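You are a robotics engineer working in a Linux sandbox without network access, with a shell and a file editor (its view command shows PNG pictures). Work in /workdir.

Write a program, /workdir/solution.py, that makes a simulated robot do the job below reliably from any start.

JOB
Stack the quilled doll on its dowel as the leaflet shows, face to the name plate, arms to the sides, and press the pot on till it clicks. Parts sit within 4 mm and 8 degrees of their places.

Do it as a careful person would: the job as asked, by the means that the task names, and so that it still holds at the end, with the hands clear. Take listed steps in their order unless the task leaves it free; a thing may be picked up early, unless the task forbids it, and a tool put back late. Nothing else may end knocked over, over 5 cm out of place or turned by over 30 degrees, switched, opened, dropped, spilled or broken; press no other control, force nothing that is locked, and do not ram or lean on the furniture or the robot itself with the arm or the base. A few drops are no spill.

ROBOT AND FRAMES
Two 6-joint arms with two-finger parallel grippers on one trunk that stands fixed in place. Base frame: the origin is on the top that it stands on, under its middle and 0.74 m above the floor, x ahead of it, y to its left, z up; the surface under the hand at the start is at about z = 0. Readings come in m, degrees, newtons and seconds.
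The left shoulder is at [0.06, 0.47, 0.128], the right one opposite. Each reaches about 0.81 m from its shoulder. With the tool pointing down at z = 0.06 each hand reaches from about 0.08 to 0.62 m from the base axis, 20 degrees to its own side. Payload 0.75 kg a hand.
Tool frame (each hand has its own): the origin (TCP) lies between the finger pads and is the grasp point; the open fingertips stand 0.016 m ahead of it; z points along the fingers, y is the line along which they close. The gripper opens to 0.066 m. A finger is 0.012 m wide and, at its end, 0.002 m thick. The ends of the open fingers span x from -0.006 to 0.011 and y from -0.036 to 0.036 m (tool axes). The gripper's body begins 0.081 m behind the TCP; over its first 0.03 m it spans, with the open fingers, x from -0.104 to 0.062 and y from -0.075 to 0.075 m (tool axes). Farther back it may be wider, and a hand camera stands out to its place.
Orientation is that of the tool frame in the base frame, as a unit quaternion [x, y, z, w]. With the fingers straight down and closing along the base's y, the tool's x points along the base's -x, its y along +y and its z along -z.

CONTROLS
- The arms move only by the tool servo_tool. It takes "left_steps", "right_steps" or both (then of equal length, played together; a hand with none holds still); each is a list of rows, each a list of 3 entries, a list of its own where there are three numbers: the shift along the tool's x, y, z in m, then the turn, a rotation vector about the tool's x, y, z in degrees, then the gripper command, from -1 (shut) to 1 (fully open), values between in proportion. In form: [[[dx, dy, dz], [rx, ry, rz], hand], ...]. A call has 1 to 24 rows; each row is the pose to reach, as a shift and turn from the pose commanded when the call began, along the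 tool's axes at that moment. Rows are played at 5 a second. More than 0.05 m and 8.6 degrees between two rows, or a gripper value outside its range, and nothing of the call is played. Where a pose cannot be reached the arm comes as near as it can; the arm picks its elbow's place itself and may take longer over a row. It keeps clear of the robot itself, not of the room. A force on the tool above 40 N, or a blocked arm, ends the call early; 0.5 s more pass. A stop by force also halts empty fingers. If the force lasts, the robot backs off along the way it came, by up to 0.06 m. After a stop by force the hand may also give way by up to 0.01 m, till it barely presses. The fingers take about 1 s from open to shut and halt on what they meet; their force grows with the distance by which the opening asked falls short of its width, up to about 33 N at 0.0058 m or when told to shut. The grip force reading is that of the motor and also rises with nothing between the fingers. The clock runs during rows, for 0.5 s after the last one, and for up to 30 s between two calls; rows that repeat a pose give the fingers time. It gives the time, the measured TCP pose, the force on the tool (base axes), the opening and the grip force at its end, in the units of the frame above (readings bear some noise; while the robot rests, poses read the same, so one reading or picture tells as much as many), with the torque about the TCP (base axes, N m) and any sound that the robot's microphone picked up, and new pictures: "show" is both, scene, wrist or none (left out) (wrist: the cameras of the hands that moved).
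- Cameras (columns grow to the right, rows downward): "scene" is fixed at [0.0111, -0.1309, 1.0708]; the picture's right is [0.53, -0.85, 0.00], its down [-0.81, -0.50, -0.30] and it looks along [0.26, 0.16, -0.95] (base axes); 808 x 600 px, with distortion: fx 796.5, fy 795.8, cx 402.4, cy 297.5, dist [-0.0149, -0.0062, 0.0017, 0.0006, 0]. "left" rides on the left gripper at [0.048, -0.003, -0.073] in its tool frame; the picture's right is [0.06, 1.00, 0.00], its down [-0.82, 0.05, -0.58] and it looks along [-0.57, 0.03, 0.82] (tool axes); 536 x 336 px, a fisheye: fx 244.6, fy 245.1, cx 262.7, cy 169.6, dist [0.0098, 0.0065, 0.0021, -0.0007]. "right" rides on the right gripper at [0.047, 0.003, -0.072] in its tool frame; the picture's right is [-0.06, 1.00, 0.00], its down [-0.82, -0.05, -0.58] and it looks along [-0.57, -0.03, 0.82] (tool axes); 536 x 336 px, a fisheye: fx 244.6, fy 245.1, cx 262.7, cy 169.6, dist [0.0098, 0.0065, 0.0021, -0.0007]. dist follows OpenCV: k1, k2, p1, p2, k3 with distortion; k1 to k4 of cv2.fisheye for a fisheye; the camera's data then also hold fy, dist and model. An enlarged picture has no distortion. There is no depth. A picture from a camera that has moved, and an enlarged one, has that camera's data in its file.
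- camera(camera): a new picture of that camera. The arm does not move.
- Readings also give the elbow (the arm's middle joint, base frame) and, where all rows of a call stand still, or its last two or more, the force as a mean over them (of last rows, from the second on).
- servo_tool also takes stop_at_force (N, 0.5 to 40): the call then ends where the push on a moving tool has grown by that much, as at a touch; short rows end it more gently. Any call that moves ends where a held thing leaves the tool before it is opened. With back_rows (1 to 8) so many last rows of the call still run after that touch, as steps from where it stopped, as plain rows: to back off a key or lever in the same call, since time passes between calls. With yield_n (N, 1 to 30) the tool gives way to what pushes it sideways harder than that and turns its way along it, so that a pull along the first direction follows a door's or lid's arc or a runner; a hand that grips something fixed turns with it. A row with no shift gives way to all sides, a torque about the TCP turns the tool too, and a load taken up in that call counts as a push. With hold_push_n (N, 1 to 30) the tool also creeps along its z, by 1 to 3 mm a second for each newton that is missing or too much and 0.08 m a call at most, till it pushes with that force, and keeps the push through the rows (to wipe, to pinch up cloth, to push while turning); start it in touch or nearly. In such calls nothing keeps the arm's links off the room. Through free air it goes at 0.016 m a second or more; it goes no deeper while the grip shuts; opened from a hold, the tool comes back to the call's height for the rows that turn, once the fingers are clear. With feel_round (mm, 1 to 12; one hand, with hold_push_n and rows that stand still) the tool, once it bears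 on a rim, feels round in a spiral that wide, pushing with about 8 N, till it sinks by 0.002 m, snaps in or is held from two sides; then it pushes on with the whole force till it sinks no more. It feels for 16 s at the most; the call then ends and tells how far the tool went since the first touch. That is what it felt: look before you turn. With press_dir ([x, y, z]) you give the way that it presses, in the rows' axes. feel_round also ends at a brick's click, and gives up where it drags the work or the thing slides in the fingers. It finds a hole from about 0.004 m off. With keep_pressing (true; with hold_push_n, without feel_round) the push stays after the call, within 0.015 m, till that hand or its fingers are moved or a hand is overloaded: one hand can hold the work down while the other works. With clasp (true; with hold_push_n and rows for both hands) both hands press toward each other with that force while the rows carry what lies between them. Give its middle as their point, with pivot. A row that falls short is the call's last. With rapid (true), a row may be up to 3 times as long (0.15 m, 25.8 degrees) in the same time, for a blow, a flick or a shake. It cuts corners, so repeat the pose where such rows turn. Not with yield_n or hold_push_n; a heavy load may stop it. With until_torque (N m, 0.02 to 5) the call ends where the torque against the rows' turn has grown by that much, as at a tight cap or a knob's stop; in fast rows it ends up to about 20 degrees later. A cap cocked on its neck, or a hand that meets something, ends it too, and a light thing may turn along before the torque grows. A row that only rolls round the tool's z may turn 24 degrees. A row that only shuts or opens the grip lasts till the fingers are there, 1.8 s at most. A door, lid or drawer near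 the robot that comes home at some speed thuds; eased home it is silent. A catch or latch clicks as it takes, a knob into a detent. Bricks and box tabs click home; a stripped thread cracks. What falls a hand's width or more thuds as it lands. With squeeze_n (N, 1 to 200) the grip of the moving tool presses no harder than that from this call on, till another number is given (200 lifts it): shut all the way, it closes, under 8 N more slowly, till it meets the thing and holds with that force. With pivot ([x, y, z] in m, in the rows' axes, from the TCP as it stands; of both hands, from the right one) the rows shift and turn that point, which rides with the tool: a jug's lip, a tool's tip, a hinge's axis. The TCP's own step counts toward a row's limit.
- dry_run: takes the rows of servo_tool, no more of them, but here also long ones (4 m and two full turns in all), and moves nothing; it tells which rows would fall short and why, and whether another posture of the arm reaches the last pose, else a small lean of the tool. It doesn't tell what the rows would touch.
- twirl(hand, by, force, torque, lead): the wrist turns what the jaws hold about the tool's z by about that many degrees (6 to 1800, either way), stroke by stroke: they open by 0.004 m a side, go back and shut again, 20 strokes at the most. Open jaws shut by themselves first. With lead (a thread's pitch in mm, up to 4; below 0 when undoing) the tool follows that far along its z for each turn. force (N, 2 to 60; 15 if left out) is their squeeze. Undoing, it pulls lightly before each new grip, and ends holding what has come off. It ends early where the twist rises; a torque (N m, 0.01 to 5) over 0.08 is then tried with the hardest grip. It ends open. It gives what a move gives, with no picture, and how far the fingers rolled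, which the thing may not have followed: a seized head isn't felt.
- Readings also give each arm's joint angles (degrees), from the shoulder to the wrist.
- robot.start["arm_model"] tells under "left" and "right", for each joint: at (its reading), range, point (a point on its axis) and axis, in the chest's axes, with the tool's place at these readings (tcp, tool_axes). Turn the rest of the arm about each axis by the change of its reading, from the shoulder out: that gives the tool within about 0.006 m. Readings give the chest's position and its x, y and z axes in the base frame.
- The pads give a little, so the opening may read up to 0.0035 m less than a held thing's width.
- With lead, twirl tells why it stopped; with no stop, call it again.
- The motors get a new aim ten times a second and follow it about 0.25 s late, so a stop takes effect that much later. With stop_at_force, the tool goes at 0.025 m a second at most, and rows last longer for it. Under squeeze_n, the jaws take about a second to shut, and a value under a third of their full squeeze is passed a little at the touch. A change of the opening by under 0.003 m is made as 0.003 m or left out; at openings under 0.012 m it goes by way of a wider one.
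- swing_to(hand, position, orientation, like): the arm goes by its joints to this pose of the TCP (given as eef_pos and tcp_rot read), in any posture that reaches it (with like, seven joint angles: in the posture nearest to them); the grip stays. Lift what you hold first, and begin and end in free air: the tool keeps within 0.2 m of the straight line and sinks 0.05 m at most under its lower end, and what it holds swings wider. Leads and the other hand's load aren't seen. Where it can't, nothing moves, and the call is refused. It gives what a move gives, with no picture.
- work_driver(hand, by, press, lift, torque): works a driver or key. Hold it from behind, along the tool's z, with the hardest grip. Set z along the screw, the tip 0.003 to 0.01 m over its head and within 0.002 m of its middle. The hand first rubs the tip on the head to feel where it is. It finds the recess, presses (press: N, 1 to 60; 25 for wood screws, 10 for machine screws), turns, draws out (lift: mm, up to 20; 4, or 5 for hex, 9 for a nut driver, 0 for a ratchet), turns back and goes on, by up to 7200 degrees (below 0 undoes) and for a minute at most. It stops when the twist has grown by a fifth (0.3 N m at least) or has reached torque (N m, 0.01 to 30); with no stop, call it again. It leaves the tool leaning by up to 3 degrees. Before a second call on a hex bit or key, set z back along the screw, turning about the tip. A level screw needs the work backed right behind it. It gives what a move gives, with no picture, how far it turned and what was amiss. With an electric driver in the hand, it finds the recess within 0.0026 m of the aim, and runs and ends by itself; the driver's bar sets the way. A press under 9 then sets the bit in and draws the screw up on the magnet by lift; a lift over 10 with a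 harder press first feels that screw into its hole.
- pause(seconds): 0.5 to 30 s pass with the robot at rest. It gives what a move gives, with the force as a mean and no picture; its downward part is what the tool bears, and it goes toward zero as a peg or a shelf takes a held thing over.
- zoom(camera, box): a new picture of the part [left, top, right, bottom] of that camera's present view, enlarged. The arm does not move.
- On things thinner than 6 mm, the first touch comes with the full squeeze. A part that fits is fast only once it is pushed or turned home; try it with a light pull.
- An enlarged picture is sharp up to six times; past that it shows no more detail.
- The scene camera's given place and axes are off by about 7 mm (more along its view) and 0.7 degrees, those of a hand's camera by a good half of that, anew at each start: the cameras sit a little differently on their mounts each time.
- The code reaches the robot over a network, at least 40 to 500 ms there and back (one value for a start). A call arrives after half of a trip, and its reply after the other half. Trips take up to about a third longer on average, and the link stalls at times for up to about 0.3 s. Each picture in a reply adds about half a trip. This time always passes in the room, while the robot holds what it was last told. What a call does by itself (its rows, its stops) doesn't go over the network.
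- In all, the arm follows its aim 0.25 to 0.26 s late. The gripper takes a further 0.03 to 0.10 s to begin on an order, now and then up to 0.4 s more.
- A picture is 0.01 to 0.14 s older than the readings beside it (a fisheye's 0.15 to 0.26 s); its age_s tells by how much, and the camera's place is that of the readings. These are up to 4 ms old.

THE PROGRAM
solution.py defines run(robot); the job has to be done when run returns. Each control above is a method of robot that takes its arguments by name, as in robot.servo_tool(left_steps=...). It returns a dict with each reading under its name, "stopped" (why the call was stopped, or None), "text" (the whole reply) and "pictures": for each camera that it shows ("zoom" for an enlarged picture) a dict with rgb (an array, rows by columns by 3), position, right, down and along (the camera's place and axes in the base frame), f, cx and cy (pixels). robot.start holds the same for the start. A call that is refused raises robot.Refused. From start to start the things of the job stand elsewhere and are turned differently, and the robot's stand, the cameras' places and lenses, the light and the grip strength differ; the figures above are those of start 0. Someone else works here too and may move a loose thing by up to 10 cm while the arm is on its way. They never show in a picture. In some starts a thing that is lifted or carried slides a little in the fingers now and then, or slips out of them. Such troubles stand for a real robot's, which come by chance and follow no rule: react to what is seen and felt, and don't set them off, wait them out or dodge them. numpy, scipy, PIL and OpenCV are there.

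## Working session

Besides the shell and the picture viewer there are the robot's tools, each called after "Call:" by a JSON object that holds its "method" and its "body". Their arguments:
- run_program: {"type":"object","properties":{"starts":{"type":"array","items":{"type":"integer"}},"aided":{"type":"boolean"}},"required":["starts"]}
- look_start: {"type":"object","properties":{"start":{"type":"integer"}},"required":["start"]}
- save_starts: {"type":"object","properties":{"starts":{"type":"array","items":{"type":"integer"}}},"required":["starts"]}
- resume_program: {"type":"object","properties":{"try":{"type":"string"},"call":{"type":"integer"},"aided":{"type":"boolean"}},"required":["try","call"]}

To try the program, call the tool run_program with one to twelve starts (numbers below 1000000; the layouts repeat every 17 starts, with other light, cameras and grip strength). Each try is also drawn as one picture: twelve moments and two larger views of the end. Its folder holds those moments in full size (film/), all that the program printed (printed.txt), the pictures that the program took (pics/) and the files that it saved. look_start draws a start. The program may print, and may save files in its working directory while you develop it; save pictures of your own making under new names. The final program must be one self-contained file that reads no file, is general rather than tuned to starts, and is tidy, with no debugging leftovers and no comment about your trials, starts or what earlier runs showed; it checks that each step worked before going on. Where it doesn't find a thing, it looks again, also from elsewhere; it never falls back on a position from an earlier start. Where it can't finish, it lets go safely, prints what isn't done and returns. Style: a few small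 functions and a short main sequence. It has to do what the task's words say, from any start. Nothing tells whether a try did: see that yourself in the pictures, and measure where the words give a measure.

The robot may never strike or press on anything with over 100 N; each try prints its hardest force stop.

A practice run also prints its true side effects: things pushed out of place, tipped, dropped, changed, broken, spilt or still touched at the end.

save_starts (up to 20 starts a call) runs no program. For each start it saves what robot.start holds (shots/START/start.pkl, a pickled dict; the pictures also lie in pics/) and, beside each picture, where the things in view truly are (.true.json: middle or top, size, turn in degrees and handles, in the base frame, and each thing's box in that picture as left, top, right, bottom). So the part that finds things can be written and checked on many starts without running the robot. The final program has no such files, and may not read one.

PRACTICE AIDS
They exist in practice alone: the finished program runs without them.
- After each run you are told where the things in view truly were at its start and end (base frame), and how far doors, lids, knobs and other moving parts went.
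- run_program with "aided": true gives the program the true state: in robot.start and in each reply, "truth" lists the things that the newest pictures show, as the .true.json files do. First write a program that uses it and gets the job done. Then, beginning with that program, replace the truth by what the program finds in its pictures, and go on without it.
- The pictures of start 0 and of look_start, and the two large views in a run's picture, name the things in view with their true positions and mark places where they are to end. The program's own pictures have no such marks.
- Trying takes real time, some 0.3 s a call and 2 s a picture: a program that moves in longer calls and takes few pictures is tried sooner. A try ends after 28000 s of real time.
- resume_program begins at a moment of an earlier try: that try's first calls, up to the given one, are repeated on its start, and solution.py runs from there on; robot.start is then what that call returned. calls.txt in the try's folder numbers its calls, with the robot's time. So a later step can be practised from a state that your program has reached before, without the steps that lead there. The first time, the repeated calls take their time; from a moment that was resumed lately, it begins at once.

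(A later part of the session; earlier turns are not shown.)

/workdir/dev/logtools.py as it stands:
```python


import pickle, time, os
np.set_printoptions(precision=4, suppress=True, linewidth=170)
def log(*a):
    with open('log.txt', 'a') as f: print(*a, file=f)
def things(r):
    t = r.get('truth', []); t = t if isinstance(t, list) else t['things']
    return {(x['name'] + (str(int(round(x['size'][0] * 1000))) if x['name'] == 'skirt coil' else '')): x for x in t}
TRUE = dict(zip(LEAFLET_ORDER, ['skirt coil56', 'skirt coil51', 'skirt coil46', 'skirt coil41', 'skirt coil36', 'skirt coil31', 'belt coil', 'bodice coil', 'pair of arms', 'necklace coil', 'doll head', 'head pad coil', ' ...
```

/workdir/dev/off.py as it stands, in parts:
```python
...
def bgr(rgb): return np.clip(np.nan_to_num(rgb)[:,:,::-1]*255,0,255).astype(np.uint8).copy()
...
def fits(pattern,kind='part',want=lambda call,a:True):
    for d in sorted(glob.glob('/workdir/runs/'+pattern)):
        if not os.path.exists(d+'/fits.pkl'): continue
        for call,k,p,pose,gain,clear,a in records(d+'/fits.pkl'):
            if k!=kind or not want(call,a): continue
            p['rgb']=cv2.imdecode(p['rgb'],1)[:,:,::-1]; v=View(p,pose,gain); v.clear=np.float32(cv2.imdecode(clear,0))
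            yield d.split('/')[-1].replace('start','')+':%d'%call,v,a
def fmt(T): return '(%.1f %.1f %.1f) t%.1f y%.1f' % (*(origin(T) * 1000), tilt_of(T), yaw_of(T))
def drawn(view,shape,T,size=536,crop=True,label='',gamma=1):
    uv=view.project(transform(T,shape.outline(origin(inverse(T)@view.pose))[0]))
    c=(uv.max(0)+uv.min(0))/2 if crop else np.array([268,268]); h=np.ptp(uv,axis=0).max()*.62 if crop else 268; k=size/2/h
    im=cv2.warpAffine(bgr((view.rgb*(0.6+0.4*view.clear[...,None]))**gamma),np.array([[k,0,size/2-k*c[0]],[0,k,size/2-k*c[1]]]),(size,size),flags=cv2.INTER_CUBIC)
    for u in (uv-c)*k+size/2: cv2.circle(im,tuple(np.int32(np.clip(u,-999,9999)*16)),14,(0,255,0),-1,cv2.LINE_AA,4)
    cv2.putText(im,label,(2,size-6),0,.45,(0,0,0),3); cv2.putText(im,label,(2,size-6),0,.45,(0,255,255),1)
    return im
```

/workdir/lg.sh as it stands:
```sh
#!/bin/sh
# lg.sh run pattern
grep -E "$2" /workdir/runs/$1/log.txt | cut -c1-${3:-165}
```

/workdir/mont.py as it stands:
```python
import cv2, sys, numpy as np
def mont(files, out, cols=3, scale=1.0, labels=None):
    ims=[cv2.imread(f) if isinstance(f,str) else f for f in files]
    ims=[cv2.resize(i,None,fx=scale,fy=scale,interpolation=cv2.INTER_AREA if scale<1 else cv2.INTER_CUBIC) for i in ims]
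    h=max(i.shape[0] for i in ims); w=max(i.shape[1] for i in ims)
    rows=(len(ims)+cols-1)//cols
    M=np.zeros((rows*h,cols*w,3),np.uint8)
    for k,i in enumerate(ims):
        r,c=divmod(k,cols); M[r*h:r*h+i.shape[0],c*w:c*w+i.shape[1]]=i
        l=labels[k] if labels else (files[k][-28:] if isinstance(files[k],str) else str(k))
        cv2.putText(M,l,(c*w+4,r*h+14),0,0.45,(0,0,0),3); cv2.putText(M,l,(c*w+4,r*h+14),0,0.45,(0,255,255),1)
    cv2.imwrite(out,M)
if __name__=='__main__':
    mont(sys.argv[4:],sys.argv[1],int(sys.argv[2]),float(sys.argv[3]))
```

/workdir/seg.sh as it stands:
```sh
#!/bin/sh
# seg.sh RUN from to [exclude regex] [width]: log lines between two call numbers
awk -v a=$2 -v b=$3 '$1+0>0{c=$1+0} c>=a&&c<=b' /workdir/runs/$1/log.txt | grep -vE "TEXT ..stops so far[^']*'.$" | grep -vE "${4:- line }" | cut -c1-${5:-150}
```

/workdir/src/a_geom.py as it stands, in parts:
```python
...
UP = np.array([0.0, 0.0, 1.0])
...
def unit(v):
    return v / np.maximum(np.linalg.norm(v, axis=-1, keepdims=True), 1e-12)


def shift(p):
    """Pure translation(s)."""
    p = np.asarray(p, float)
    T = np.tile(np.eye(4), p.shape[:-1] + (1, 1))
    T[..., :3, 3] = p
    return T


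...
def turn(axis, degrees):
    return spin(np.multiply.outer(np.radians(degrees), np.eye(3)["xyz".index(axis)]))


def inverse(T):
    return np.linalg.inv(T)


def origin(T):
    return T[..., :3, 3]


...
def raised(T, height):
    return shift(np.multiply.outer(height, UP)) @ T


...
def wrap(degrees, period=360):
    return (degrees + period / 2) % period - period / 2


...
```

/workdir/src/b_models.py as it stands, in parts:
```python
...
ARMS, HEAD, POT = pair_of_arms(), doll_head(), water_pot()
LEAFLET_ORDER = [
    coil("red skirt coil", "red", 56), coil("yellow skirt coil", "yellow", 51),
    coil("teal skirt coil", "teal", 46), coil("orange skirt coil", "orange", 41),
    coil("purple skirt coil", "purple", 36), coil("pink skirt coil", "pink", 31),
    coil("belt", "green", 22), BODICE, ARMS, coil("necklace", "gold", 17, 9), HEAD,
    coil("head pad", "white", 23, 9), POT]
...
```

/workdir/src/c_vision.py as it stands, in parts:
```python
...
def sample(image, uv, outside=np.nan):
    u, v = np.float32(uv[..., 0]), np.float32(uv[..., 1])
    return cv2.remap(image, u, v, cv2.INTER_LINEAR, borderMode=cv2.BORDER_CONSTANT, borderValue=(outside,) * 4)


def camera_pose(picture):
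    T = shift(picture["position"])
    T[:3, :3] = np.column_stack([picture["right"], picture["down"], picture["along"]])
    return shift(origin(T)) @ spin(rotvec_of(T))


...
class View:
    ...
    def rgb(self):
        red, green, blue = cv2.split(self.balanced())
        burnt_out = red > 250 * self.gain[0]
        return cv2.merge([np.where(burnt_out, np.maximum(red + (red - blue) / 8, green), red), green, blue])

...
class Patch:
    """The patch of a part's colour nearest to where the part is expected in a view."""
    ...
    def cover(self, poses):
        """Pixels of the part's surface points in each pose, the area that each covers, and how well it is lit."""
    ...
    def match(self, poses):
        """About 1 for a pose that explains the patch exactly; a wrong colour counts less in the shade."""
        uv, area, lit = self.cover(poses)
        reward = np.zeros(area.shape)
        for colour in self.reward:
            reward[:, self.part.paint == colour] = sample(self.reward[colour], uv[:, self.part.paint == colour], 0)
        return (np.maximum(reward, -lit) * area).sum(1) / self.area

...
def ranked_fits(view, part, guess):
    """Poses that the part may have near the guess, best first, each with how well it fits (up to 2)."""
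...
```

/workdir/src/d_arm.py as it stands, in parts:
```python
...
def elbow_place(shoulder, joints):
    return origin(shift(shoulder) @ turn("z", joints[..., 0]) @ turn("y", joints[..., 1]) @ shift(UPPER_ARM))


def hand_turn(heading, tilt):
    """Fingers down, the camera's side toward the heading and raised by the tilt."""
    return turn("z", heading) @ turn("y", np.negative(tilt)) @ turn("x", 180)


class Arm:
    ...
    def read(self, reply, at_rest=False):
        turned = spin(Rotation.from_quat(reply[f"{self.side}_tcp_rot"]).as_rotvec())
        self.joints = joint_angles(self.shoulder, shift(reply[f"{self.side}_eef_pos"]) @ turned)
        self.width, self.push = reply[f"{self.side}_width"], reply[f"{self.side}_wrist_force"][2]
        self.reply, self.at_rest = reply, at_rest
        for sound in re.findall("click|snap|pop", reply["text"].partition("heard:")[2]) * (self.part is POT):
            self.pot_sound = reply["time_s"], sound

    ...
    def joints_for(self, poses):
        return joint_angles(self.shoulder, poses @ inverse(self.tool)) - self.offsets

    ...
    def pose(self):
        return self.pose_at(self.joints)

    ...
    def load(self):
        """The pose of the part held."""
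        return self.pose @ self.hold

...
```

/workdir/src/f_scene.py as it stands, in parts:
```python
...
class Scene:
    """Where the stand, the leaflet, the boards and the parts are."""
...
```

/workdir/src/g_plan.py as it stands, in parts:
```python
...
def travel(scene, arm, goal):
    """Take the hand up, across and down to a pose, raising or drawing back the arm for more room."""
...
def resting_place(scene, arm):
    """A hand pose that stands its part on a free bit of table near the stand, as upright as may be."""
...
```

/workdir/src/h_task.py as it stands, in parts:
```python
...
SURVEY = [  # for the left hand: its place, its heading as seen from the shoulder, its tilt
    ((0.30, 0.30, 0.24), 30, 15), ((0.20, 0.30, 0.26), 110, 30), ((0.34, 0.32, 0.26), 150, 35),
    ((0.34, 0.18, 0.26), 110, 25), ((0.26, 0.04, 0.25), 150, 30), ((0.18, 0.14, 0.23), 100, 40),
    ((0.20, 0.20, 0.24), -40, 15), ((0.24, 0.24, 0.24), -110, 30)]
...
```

```bash
cd /workdir; tail -8 runs/019_start7/log.txt | cut -c1-150; grep -h "real time" runs/019_*/log.txt; for r in 14 2 3 7 8 10 11 15; do echo "== $r"; ./lg.sh 019_start$r '!!|TURNED|TEXT' 130; done
```

```text
  File "solution.py", line 1449, in is_done
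    return is_seated(scene, arm, HEAD, within=12)
  File "solution.py", line 1538, in g
    if after: after(r, *a, **k)
              ~~~~~^^^^^^^^^^^^
TypeError: <lambda>() got an unexpected keyword argument 'within'

real time 1256 cpu 69 mem 658
real time 1354 cpu 83 mem 667
real time 1639 cpu 79 mem 671
real time 1798 cpu 124 mem 667
real time 1486 cpu 96 mem 643
real time 1387 cpu 76 mem 641
real time 1526 cpu 72 mem 668
real time 1256 cpu 69 mem 658
real time 1655 cpu 117 mem 668
== 14
94 !! locate the head is not in view [1.14]
96 !! locate the head is not in view [0.21]
97 !! locate the head is not in view [0.67]
98 !! locate the head is not in view [0.35]
102 !! locate the head is not in view [0.37]
104 !! locate the head is not in view [0.82]
105 !! locate the head is not in view [0.11]
106 !! locate the head is not in view [0.59]
111 !! locate the head is not in view [0.84]
113 !! locate the head is not in view [0.43]
114 !! locate the head is not in view [0.58]
115 !! locate the head is not in view [-0.31]
119 !! locate the head is not in view [0.89]
121 !! locate the head is not in view [0.73]
122 !! locate the head is not in view [0.71]
123 !! locate the head is not in view [0.75]
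127 !! locate the head is not in view [0.49]
129 !! locate the head is not in view [0.96]
130 !! locate the head is not in view [0.44]
131 !! locate the head is not in view [-0.14]
136 !! locate the head is not in view [0.81]
138 !! locate the head is not in view [0.84]
139 !! locate the head is not in view [0.66]
140 !! locate the head is not in view [0.89]
140 !! examine the head cannot be found 
146 !! locate the pair of arms is not in view [0.66]
148 !! locate the pair of arms is not in view [0.69]
321 !! locate the teal skirt coil is not in view [0.69]
!! NOT SEATED teal skirt coil ([-0.2, 0.3, 4.2], 0.4) t=724
373 !! locate the purple skirt coil is not in view [0.53]
381 !! locate the purple skirt coil is not in view [0.15]
!! NOT SEATED purple skirt coil ([71.2, 140.2, -57.8], 0.0) t=871
386 !! locate the purple skirt coil is not in view [0.51]
627 !! thread_on the head needs another grip 
631    TEXT ['the right upper arm leant on something, up to 12 N']
644 !! locate the head is not in view [0.66]
!! NOT SEATED head ([100.8, 7.5, -125.1], 121.2) t=1553
659 !! locate the head is not in view [0.89]
666 !! locate the head is not in view [0.54]
!! NOT SEATED head ([104.0, -2.8, -131.7], 161.4) t=1642
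== 2
102 !! locate the pair of arms is not in view [0.97]
104 !! locate the pair of arms is not in view [0.98]
508 ## TURNED pair of arms 94.0 95.0
516 !! locate the necklace is not in view [0.51]
521 !! locate the necklace is not in view [0.88]
!! NOT SEATED necklace ([257.2, -187.4, -125.3], 0.0) t=1105
525 !! locate the necklace is not in view [0.43]
530 !! locate the necklace is not in view [0.63]
576 !! locate the head is not in view [0.71]
582 !! locate the head is not in view [0.49]
!! NOT SEATED head ([255.4, -136.8, -118.8], 165.4) t=1257
== 3
100 !! locate the pair of arms is not in view [0.6]
102 !! locate the pair of arms is not in view [0.61]
275 !! locate the teal skirt coil is not in view [0.7]
!! NOT SEATED teal skirt coil ([0.3, 0.1, 8.2], 0.4) t=582
327 !! locate the purple skirt coil is not in view [0.72]
334 !! locate the purple skirt coil is not in view [0.01]
!! NOT SEATED purple skirt coil ([71.3, 161.2, -57.6], 0.0) t=718
339 !! locate the purple skirt coil is not in view [0.8]
!! MISSED TIP (-2.6 0.8 180.1) t18.5 y168.5
== 7
100 !! locate the pair of arms is not in view [1.06]
== 8
99 !! locate the pair of arms is not in view [0.98]
101 !! locate the pair of arms is not in view [0.97]
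103 !! locate the pair of arms is not in view [1.49, 1.21]
468 !! plan_grip no hand can get at the pair of arms 
473 !! locate the pair of arms is not in view [1.06]
!! NOT SEATED pair of arms ([109.8, -127.0, -96.5], 48.9) t=1141
476 !! plan_grip no hand can get at the pair of arms 
482 !! locate the pair of arms is not in view [1.11]
!! NOT SEATED pair of arms ([114.2, -125.1, -97.1], 51.2) t=1175
486 !! plan_grip no hand can get at the pair of arms 
492 !! locate the pair of arms is not in view [1.06]
!! NOT SEATED pair of arms ([111.9, -126.2, -97.8], 47.4) t=1212
== 10
99 !! locate the pair of arms is not in view [1.14]
101 !! locate the pair of arms is not in view [1.13]
539 ## TURNED pair of arms 92.0 91.0
540 ## TURNED pair of arms 91.0 88.0
== 11
102 !! locate the pair of arms is not in view [0.4]
104 !! locate the pair of arms is not in view [0.48]
142 !! locate the red skirt coil is not in view [0.63]
149 !! locate the red skirt coil is not in view [-0.15]
!! NOT SEATED red skirt coil ([116.1, 29.8, -25.4], 0.0) t=376
153 !! locate the red skirt coil is not in view [0.45]
295 !! take_hold the orange skirt coil does not lie still 
302 !! locate the orange skirt coil is not in view [0.36]
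!! NOT SEATED orange skirt coil ([-122.7, 163.0, -52.7], 7.4) t=699
622 ## TURNED doll head -91.0 -90.0
== 15
94 !! locate the head is not in view [0.96]
96 !! locate the head is not in view [0.42]
97 !! locate the head is not in view [0.0]
98 !! locate the head is not in view [0.01]
101 !! locate the head is not in view [0.38]
103 !! locate the head is not in view [0.7]
104 !! locate the head is not in view [0.67]
105 !! locate the head is not in view [0.7]
110 !! locate the head is not in view [0.52]
112 !! locate the head is not in view [0.24]
113 !! locate the head is not in view [0.21]
127 !! locate the pair of arms is not in view [0.93]
129 !! locate the pair of arms is not in view [0.93]
137 !! locate the pair of arms is not in view [1.49, 0.74]
139 !! locate the pair of arms is not in view [0.7]
310 !! locate the teal skirt coil is not in view [0.7]
!! NOT SEATED teal skirt coil ([0.2, -0.7, 5.4], 0.7) t=668
355 !! locate the orange skirt coil is not in view [0.76]
!! NOT SEATED orange skirt coil ([0.6, -0.0, 41.7], 0.6) t=765
589 !! plan_grip no hand can get at the head 
595 !! locate the head is not in view [0.76]
!! NOT SEATED head ([27.0, -47.7, -125.4], 96.4) t=1356
599 !! locate the head is not in view [0.55]
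```

```bash
cd /workdir && sed -i 's/hook(.is_seated., lambda r, sc, arm, p:/hook("is_seated", lambda r, sc, arm, p, **k:/' dev/debug.py && python mont.py v/a.png 4 0.62 runs/019_start14/o_0094* runs/019_start14/o_0102* runs/019_start14/o_0321* runs/019_start15/o_0355* runs/019_start15/o_0094* runs/019_start15/o_0599* runs/019_start8/o_0103* runs/019_start8/o_0476* runs/019_start14/o_0659* runs/019_start3/o_0275*; cat dev/t11.py
```

```text
# t11.py pattern part-indices [every]: refit saved pictures from an upright guess and from the saved guess; compare tilt with the truth
exec(open('/workdir/dev/off.py').read())
idx=[int(x) for x in sys.argv[2].split(',')]; ims=[]; F=[]; Y=[]; S={}; t=time.time()
for i,(n,v,a) in enumerate(fits(sys.argv[1],'part',lambda c,a:a[0] in idx and a[3] and np.linalg.norm(origin(a[1])-a[3]['centre'])<0.03)):
    if i%int(sys.argv[3] if len(sys.argv)>3 else 1): continue
    p=LEAFLET_ORDER[a[0]]; f,T=ranked_fits(v,p,a[1])[0]; tl=abs(wrap(tilt_of(T),180)) if p.two_sided else tilt_of(T); tt=abs(wrap(a[3]['tilt'],180)) if p.two_sided else a[3]['tilt']
    dy=abs(wrap(yaw_of(T)-a[3]['yaw']+90,p.period)) if p.period and tt<12 else 0
    F.append(f); Y.append(dy); S.setdefault((p.name[:6],a[4]),[]).append(f)
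    if abs(tl-tt)>5 or f<1.2 or dy>6:
        print(n,a[4],p.colour,'fit %.2f'%f,fmt(T),a[3]['centre'],a[3]['tilt'],'dy %.0f'%dy); ims.append(drawn(v,p,T,230,label=n+' %.2f t%.0f/%d'%(f,tl,tt),gamma=.7))
print(len(F),np.percentile(F,[0,5,25,50,75]).round(2),'%.1fs each'%((time.time()-t)/len(F)))
print(' | '.join('%s %s %.2f %.2f'%(k[0],k[1][:4],min(s),np.median(s)) for k,s in sorted(S.items())))
print('dy',np.percentile(Y,[50,75,90,97]).round(1))
if ims: mont(ims[:24],'/workdir/v/a.png',6,1)
```

View /workdir/v/a.png

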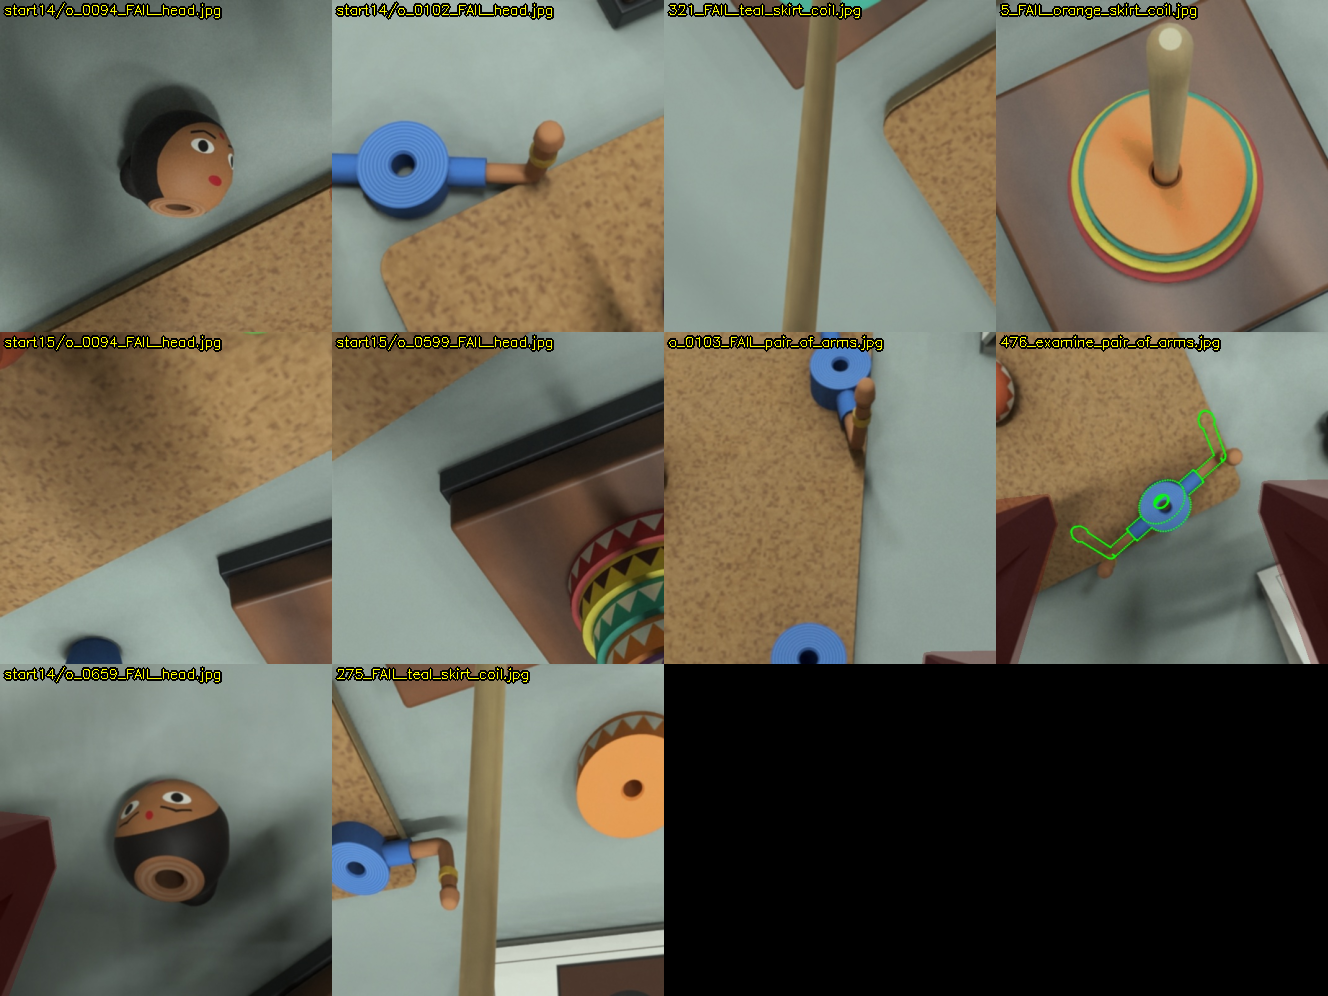

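```bash
cd /workdir && cat > dev/t18.py <<'EOF'
# t18.py pattern name,name: ranked fits, and the fit from the true pose
exec(open('/workdir/dev/off.py').read())
want=sys.argv[2].split(','); ims=[]
for n,v,a in fits(sys.argv[1],'part',lambda c,a:any(w.endswith(':%d'%c) for w in want)):
    if n.split('_')[1] not in want: continue
    p=LEAFLET_ORDER[a[0]]; R=ranked_fits(v,p,a[1]); f,T=R[0]; P=Patch(v,p,origin(a[1]))
    print(n,a[4],p.name,'guess',fmt(a[1]),'true',a[3] and (a[3]['centre'],a[3]['tilt'],wrap(a[3]['yaw']-90)),len(R))
    for f,T in R[:2]: print('   %.2f match %.2f'%(f,P.match(T[None])[0]),fmt(T))
    ims.append(drawn(v,p,R[0][1],330,label=n)); ims.append(cv2.resize(bgr(np.dstack([(P.reward[c]+1)/2 for c in (list(P.reward)*3)[:3]])),(330,330)))
mont(ims,'/workdir/v/a.png',4,1)
EOF
python dev/t18.py '019_start*' 8:476,8:105,8:107,15:355,14:94,14:659,14:104; ./lg.sh 019_start8 'examine.*26\]|examine.* 2[56]\]'
```

```text
019_14:94 examine head guess (212.5 -339.0 13.0) t0.0 y-0.0 true ([0.206, -0.339, 0.013], 139, 18.0) 57
   1.15 match 0.78 (203.9 -346.8 22.4) t89.3 y167.2
   1.19 match 0.82 (203.8 -347.0 23.1) t89.6 y168.7
019_14:104 examine head guess (233.5 -148.5 21.0) t0.0 y-0.0 true ([0.206, -0.339, 0.013], 139, 18.0) 57
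   1.13 match 0.92 (228.1 -54.5 29.2) t105.9 y119.5
   1.19 match 0.90 (221.2 -67.8 16.6) t106.6 y120.8
019_14:659 approach head guess (282.9 -38.4 15.1) t40.4 y-19.5 true ([0.277, -0.036, 0.013], 41, -20.0) 8
   0.88 match 0.41 (283.1 -36.6 14.2) t39.0 y-19.4
   0.79 match 0.43 (282.0 -36.7 12.6) t42.6 y11.0
019_15:355 is_seated orange skirt coil guess (204.9 -40.8 59.2) t0.0 y173.0 true ([0.207, -0.04, 0.059], 0, -92.0) 8
   0.83 match 0.15 (205.0 -40.1 62.0) t2.8 y173.1
   0.68 match 0.57 (203.5 -40.6 61.5) t66.3 y-166.2
019_8:476 examine pair of arms guess (339.3 -149.3 21.0) t48.9 y21.1 true ([0.343, -0.146, 0.026], 0, -162.0) 56
   1.35 match 0.96 (341.4 -148.7 12.0) t51.4 y16.0
   1.35 match 0.96 (341.4 -148.7 11.9) t51.3 y16.0
102   examine (340.4 -151.9 14.4) t2.0 y16.7 share 0.57 fit [1.43] [ 342 -146   26] t0 y-162
106   examine (339.3 -149.3 15.7) t48.9 y21.1 share 0.45 fit [1.31] [ 342 -146   26] t0 y-162
476   examine (341.4 -148.7 11.9) t51.2 y16.1 share 0.49 fit [1.35] [ 343 -146   26] t0 y-162
486   examine (340.7 -148.9 14.6) t47.4 y16.4 share 0.43 fit [1.31] [ 343 -146   26] t0 y-162
496   examine (340.5 -148.5 11.0) t2.2 y17.7 share 0.66 fit [1.52] [ 343 -146   26] t0 y-162
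```

View /workdir/v/a.png

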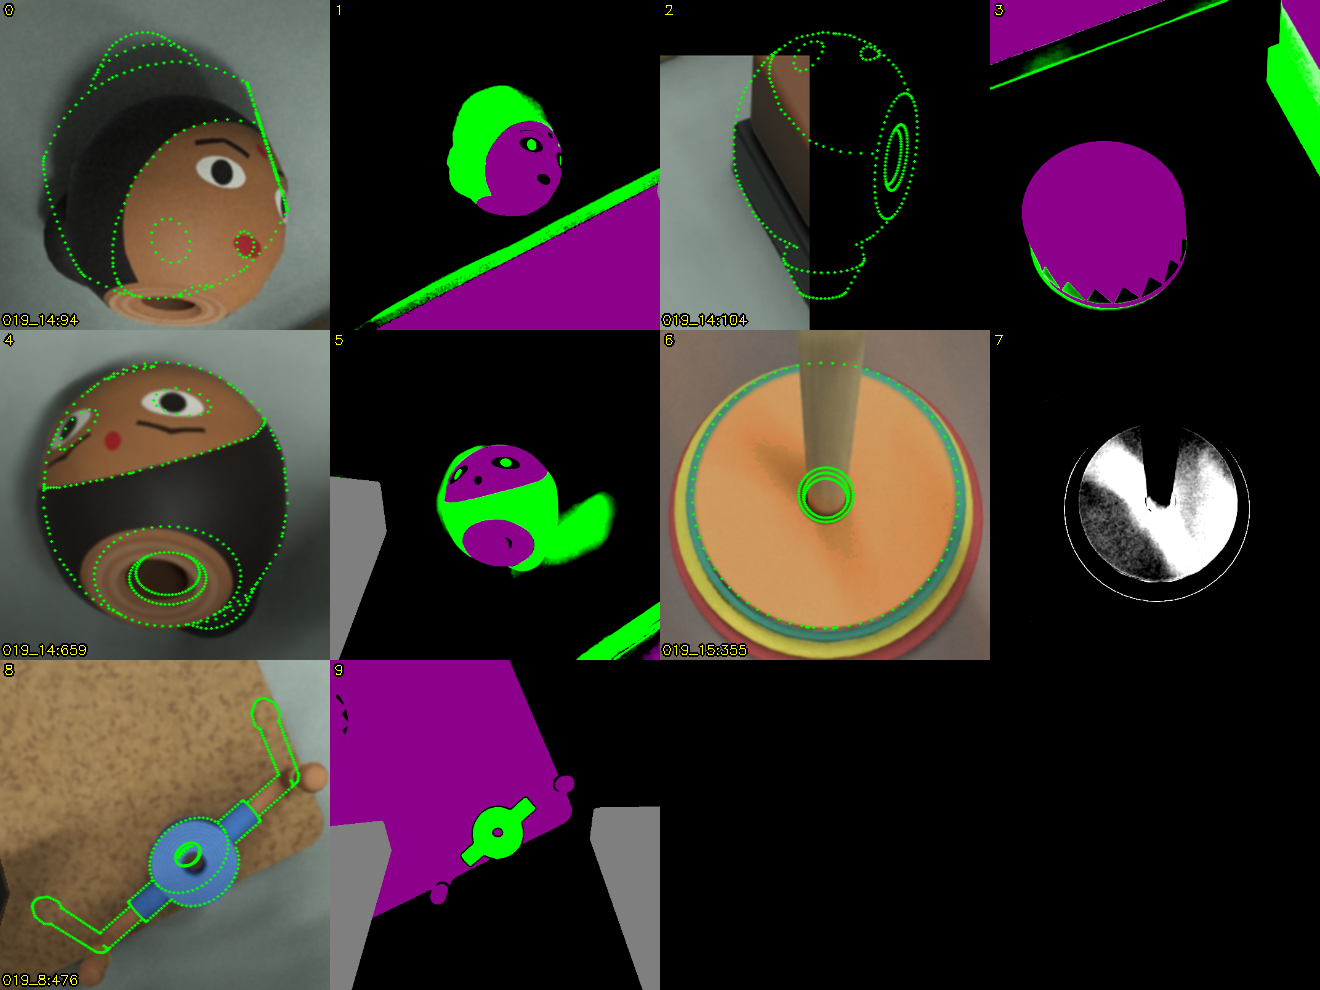

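```bash
cd /workdir && ./seg.sh 019_start14 606 645 'zzz' 140; cat > dev/t19.py <<'EOF'
# hair vs shadow colours
exec(open('/workdir/dev/off.py').read())
H={}
for n,v,a in fits(sys.argv[1],'part',lambda c,a:a[0]==10 and a[2] is not None and a[4] in('examine','approach','is_seated')):
    T=a[2]; P=Patch(v,HEAD,origin(T)); uv,area,lit=P.cover(T[None]); k=(HEAD.paint=='hair')&(area[0]>0.5*area.max())
    c=sample(v.rgb,uv[:,k])[0]; c=c[c.max(1)<0.4]; c=c[c[:,0]<1.6*c[:,2]]
    m=np.zeros(v.clear.shape,np.uint8); cv2.fillConvexPoly(m,cv2.convexHull(np.int32(uv[0])),1); m=cv2.dilate(m,np.ones((15,15)))
    s=v.rgb[(P.reward['hair']>0)&(m==0)&(cv2.dilate(m,np.ones((61,61)))>0)]
    H.setdefault(n.split(':')[0],[[],[]])[0].append(c)
    if a[4]!='is_seated': H[n.split(':')[0]][1].append(s)
for r,(c,s) in H.items():
    c=np.vstack(c); s=np.vstack(s); q=lambda x:np.percentile(x,[5,50,95]).round(3) if len(x) else None
    print(r,'hair v',q(c[:,1]),'r/g',q(c[:,0]/c[:,1]),'| shadow',len(s),q(s[:,1]),q(s[:,0]/s[:,1]))
EOF
python dev/t19.py '01[79]_*'
```

```text
606      line z160.7 err [0.3 0.1 3. ] F [1.5, 1.6, 5.0] 0.0162
607      line z146.6 err [ 0.1 -0.2  1.6] F [0.2, 2.6, 4.3] 0.0162
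608 ## MOVED necklace coil [0.174, -0.033, 0.134] [0.175, -0.034, 0.128] 0
609      line z169.5 err [-0.1  1.2  2.6] F [-2.4, -10.2, -4.2] 0.0252
610      line z212.1 err [-0.   0.9  0.1] F [-3.6, -11.3, -5.5] 0.0252
612   is_seated (177.7 -34.0 129.4) t0.4 y179.2 share 0.66 fit [1.28] [175 -34 128] t0 y113
  SEATED necklace ([0.9, -0.4, -0.2], 0.4) t=1455
612 STATE 10
612 PLAN head pick 0.04 right tilt 21 heading -150 [ 37.   2. 135.   5.  64.   9.]
615   approach (206.3 -339.8 16.3) t138.6 y17.2 share 0.63 fit [1.44] [ 206 -339   13] t139 y18
615 PLAN head pick 0.34 right tilt 133 heading 160 [ 55. -17. 153. -18.  44.  39.]
618   approach (205.6 -339.7 17.3) t137.9 y17.8 share 0.61 fit [1.13] [ 206 -339   13] t139 y18
620      line z45.9 err [0.6 0.3 3.5] F [1.5, 0.2, 4.6] 0.0395
621      line z45.9 err [ 0.2  0.7 -0.8] F [3.2, 0.7, 4.7] 0.0395
622      line z25.9 err [ 0.3 -0.8  0.8] F [0.9, -0.2, 4.8] 0.0395
623      line z25.9 err [-0.7 -0.1 -0.7] F [-2.0, -5.5, -0.3] 0.0395
625      line z65.3 err [-0.7 -2.  -0.1] F [-1.2, -1.0, -7.1] 0.0269
627   measure_hold (205.5 -340.2 57.5) t139.2 y16.5 share 0.51 fit [1.06] [ 205 -340   53] t140 y16
      hold [-2.9 -0.2  8.9] axis [45.6  1.3] w 0.0269 14.5
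627 !! thread_on the head needs another grip 
628      line z105.6 err [ 0.3  1.5 -1. ] F [-0.2, 0.4, -6.3] 0.0269
630   measure_hold (205.8 -338.4 97.7) t138.7 y17.2 share 0.49 fit [1.12] [ 206 -338   93] t140 y16
      hold [-2.8 -0.3  8.7] axis [45.6  0.1] w 0.0269 15.1
631    TEXT ['the right upper arm leant on something, up to 12 N']
633      line z59.6 err [ 0.4  0.8 -0.1] F [1.1, 1.4, 3.8] 0.0269
634      line z49.7 err [-1.  -0.5 -0.5] F [-0.1, -0.8, 3.4] 0.0269
635      line z39.8 err [-1.1  0.1  0.6] F [-8.1, -7.2, 2.4] 0.0269
636      line z29.9 err [-0.1  0.1 -0.1] F [0.5, 1.8, 4.4] 0.0269
637 ## MOVED doll head [0.273, -0.025, 0.017] [0.276, -0.024, 0.016] 90
638 ## MOVED doll head [0.276, -0.024, 0.016] [0.277, -0.036, 0.013] 41
638      line z47.1 err [-0.9  0.1 -3.7] F [7.9, 9.3, -4.3] 0.0358
639      line z83.4 err [0.2 0.3 0.1] F [-0.9, 0.9, -6.1] 0.0358
643   stand (176.9 -33.9 1.6) t0.0 y179.0 tilt 0.3 share 0.69 [175 -33  90] t0 y179
644 !! locate the head is not in view [0.66]
!! NOT SEATED head ([100.8, 7.5, -125.1], 121.2) t=1553
017_0 hair v [0.074 0.127 0.2  ] r/g [0.97  1.018 1.097] | shadow 31138 [0.116 0.191 0.276] [0.883 0.93  1.174]
017_1 hair v [0.068 0.102 0.171] r/g [0.953 1.013 1.087] | shadow 1806 [0.141 0.193 0.237] [0.889 0.982 1.028]
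017_12 hair v [0.091 0.121 0.183] r/g [0.983 1.026 1.102] | shadow 2188 [0.217 0.234 0.294] [0.889 0.918 0.928]
017_13 hair v [0.075 0.114 0.177] r/g [1.016 1.074 1.156] | shadow 0 None None
017_16 hair v [0.097 0.13  0.194] r/g [1.009 1.057 1.143] | shadow 2707 [0.178 0.234 0.295] [0.901 0.914 0.987]
017_6 hair v [0.073 0.139 0.221] r/g [1.005 1.066 1.143] | shadow 14804 [0.144 0.234 0.332] [0.898 0.925 0.988]
017_9 hair v [0.059 0.097 0.195] r/g [0.964 1.034 1.128] | shadow 2267 [0.111 0.195 0.232] [0.874 0.903 1.053]
019_10 hair v [0.047 0.109 0.175] r/g [0.92  1.002 1.109] | shadow 9589 [0.151 0.172 0.26 ] [0.873 0.899 0.91 ]
019_11 hair v [0.084 0.123 0.184] r/g [0.994 1.043 1.104] | shadow 3719 [0.147 0.208 0.254] [0.893 0.904 0.916]
019_14 hair v [0.069 0.113 0.218] r/g [0.967 1.034 1.108] | shadow 13566 [0.179 0.234 0.305] [0.878 0.898 0.924]
019_15 hair v [0.072 0.115 0.191] r/g [0.995 1.077 1.211] | shadow 17 [0.232 0.301 0.343] [0.896 0.909 0.91 ]
019_2 hair v [0.044 0.109 0.16 ] r/g [0.89  0.999 1.064] | shadow 5235 [0.138 0.163 0.191] [0.878 0.896 0.916]
019_3 hair v [0.086 0.129 0.193] r/g [1.027 1.081 1.174] | shadow 1803 [0.148 0.227 0.315] [0.902 0.922 1.024]
019_7 hair v [0.087 0.135 0.184] r/g [1.    1.045 1.086] | shadow 3878 [0.177 0.212 0.243] [0.903 0.911 0.911]
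019_8 hair v [0.067 0.106 0.15 ] r/g [0.969 1.04  1.094] | shadow 6044 [0.171 0.202 0.29 ] [0.894 0.91  0.929]
```

```bash
cd /workdir && cat >> dev/off.py <<'EOF'
def scene_at(run,n):
    st=pickle.load(open('/workdir/runs/%s/state_%02d.pkl'%(run,n),'rb')); arms=[object.__new__(Arm) for _ in 'lr']
    for a,d in zip(arms,st['arms']): a.pot_sound=0,''; vars(a).update(d)
    scene=Scene(arms); vars(scene).update(st['rest']); scene.stacked=LEAFLET_ORDER[:st['n']]; scene.loose={LEAFLET_ORDER[i]:l for i,l in st['loose'].items()}
    return scene
EOF
cat > dev/t20.py <<'EOF'
exec(open('/workdir/dev/off.py').read())
sc=scene_at('019_start14',10); arm=sc.arms[1]
n,v,a=next(fits('019_start14','part',lambda c,a:c==630)); hand=v.pose@inverse(arm.mount); arm.joints=arm.joints_for(hand); arm.part=HEAD; arm.hold=inverse(hand)@a[2]; arm.width=.027
def show(*st):
    for q in (arm.joints,)+st: print(q.round(), elbow_place(arm.shoulder,q).round(3), origin(shift(arm.shoulder)@turn('z',q[0])@turn('y',q[1])@shift(.3*UP)).round(3))
arm.swing=show; travel(sc,arm,raised(resting_place(sc,arm),.04))
print('home',arm.joints_for(arm.home).round())
for place,heading,tilt in SURVEY:
    place=np.multiply(place,[1,arm.sign,1]); x,y,_=arm.shoulder-place; q=arm.joints_for(shift(place)@hand_turn(np.degrees(np.arctan2(y,x))+arm.sign*heading,tilt)); print(q.round(),origin(shift(arm.shoulder)@turn('z',q[0])@turn('y',q[1])@shift(.3*UP)).round(3))
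EOF
python dev/t20.py; python mont.py v/a.png 2 0.8 shots/14/pics/*scene.png shots/14/pics/*right.png 2>&1 | tail -1
```

```text
[ 56. -28. 142. -13.  67.  31.] [ 0.01  -0.544  0.421] [-0.019 -0.588  0.392]
[ 56. -33. 123. -11.  90.  25.] [-0.004 -0.565  0.412] [-0.032 -0.607  0.379]
[ 47. -16. 106.  47.  72. 100.] [ 0.044 -0.487  0.433] [ 0.004 -0.53   0.417]
[47. 24. 99. 56. 55. 79.] [ 0.181 -0.34   0.377] [ 0.144 -0.38   0.402]
home [ 12. -27. 112.   2.  95.  16.]
[ 30.  -4.  94.   9. 104.  29.] [ 0.043 -0.48   0.427]
[ 23. -29. 117.  32.  96.  88.] [-0.074 -0.526  0.39 ]
[ 13. -26. 117.  29.  66. 132.] [-0.068 -0.499  0.398]
[ 33.   4.  83.  27.  90. 101.] [ 0.078 -0.459  0.427]
[ 57.   5.  85.  22.  67. 141.] [ 0.075 -0.447  0.427]
[ 48.  -1. 100.  41.  90.  78.] [ 0.056 -0.474  0.428]
[ 68.  -3.  93.  -6. 103. -33.] [ 0.055 -0.483  0.428]
[ 72. -16. 111. -28.  87. -85.] [ 0.034 -0.549  0.416]
```

View /workdir/v/a.png

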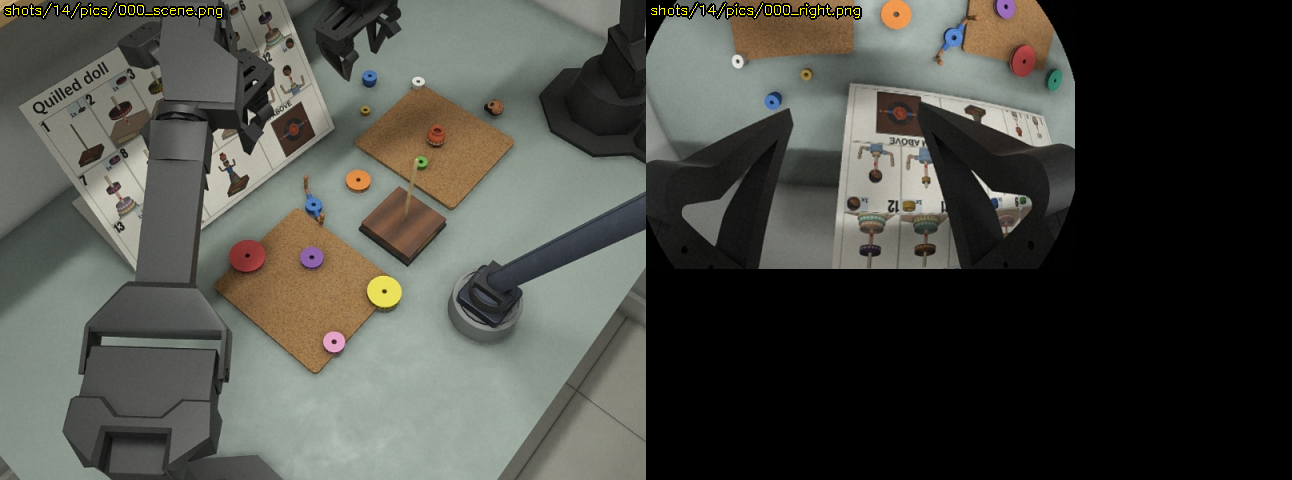

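```bash
cd /workdir && cat > dev/t21.py <<'EOF'
exec(open('/workdir/dev/off.py').read())
import json
for s in range(17):
    T={}
    for f in glob.glob('/workdir/shots/%d/pics/*.true.json'%s):
        t=json.load(open(f)); T.update(things({'truth':t}))
    print(s,*[(k[:14],T[k]['centre'][:2],T[k]['yaw']) for k in ('board of doll parts','board of skirt coils','doll leaflet') if k in T])
ims=[]
G=np.stack(np.meshgrid(np.arange(-0.2,0.8,.002),np.arange(-0.8,-0.4,.002),0),-1)[:,:,0]
for s in range(17):
    st=pickle.load(open('/workdir/shots/%d/start.pkl'%s,'rb')); p=st['pictures']['right']; C=camera_pose(p)
    L=(G-origin(C))@C[:3,:3]; th=np.arctan2(np.hypot(L[...,0],L[...,1]),L[...,2]); k=p['dist']; td=th*(1+k[0]*th**2+k[1]*th**4+k[2]*th**6+k[3]*th**8)
    uv=np.array([p['cx'],p['cy']])+p['f']*td[...,None]*unit(L[...,:2]); im=sample(p['rgb'],uv,0)[:,:,::-1].copy()
    for y in (50,100): im[y,::8]=(0,0,255)
    ims.append(im[:,150:])
mont(ims,'/workdir/v/a.png',4,1)
EOF
python dev/t21.py
```

```text
0 ('board of doll ', [0.29, -0.26], -90.0) ('board of skirt', [0.29, 0.11], -90.0)
1 ('board of skirt', [0.24, 0.11], -90.0) ('doll leaflet', [0.505, 0.057], -83.0)
2 ('board of skirt', [0.344, 0.173], -83.0) ('doll leaflet', [0.587, 0.106], -91.0)
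3 ('board of doll ', [0.34, -0.21], -90.0) ('board of skirt', [0.332, 0.148], -88.0)
4 ('board of skirt', [0.24, 0.16], -90.0) ('doll leaflet', [0.481, 0.108], -91.0)
5 ('board of doll ', [0.34, -0.21], -90.0) ('board of skirt', [0.34, 0.16], -90.0)
6 ('board of doll ', [0.203, -0.219], -93.0) ('doll leaflet', [0.421, 0.125], -86.0)
7 ('board of doll ', [0.309, -0.195], -89.0) ('board of skirt', [0.29, 0.16], -90.0)
8 ('board of skirt', [0.24, 0.16], -90.0) ('doll leaflet', [0.506, 0.097], -91.0)
9 ('board of skirt', [0.24, 0.16], -90.0) ('doll leaflet', [0.485, 0.122], -90.0)
10 ('board of doll ', [0.29, -0.21], -90.0) ('board of skirt', [0.29, 0.16], -90.0)
11 ('board of skirt', [0.34, 0.16], -90.0) ('doll leaflet', [0.582, 0.098], -93.0)
12 ('board of skirt', [0.259, 0.141], -94.0) ('doll leaflet', [0.493, 0.114], -90.0)
13 ('board of skirt', [0.29, 0.11], -90.0) ('doll leaflet', [0.537, 0.037], -89.0)
14 ('board of doll ', [0.24, -0.21], -90.0) ('doll leaflet', [0.503, 0.083], -94.0)
15 ('board of skirt', [0.237, 0.174], -92.0) ('doll leaflet', [0.502, 0.114], -88.0)
16 ('board of doll ', [0.358, -0.284], -88.0) ('board of skirt', [0.349, 0.111], -86.0)
```

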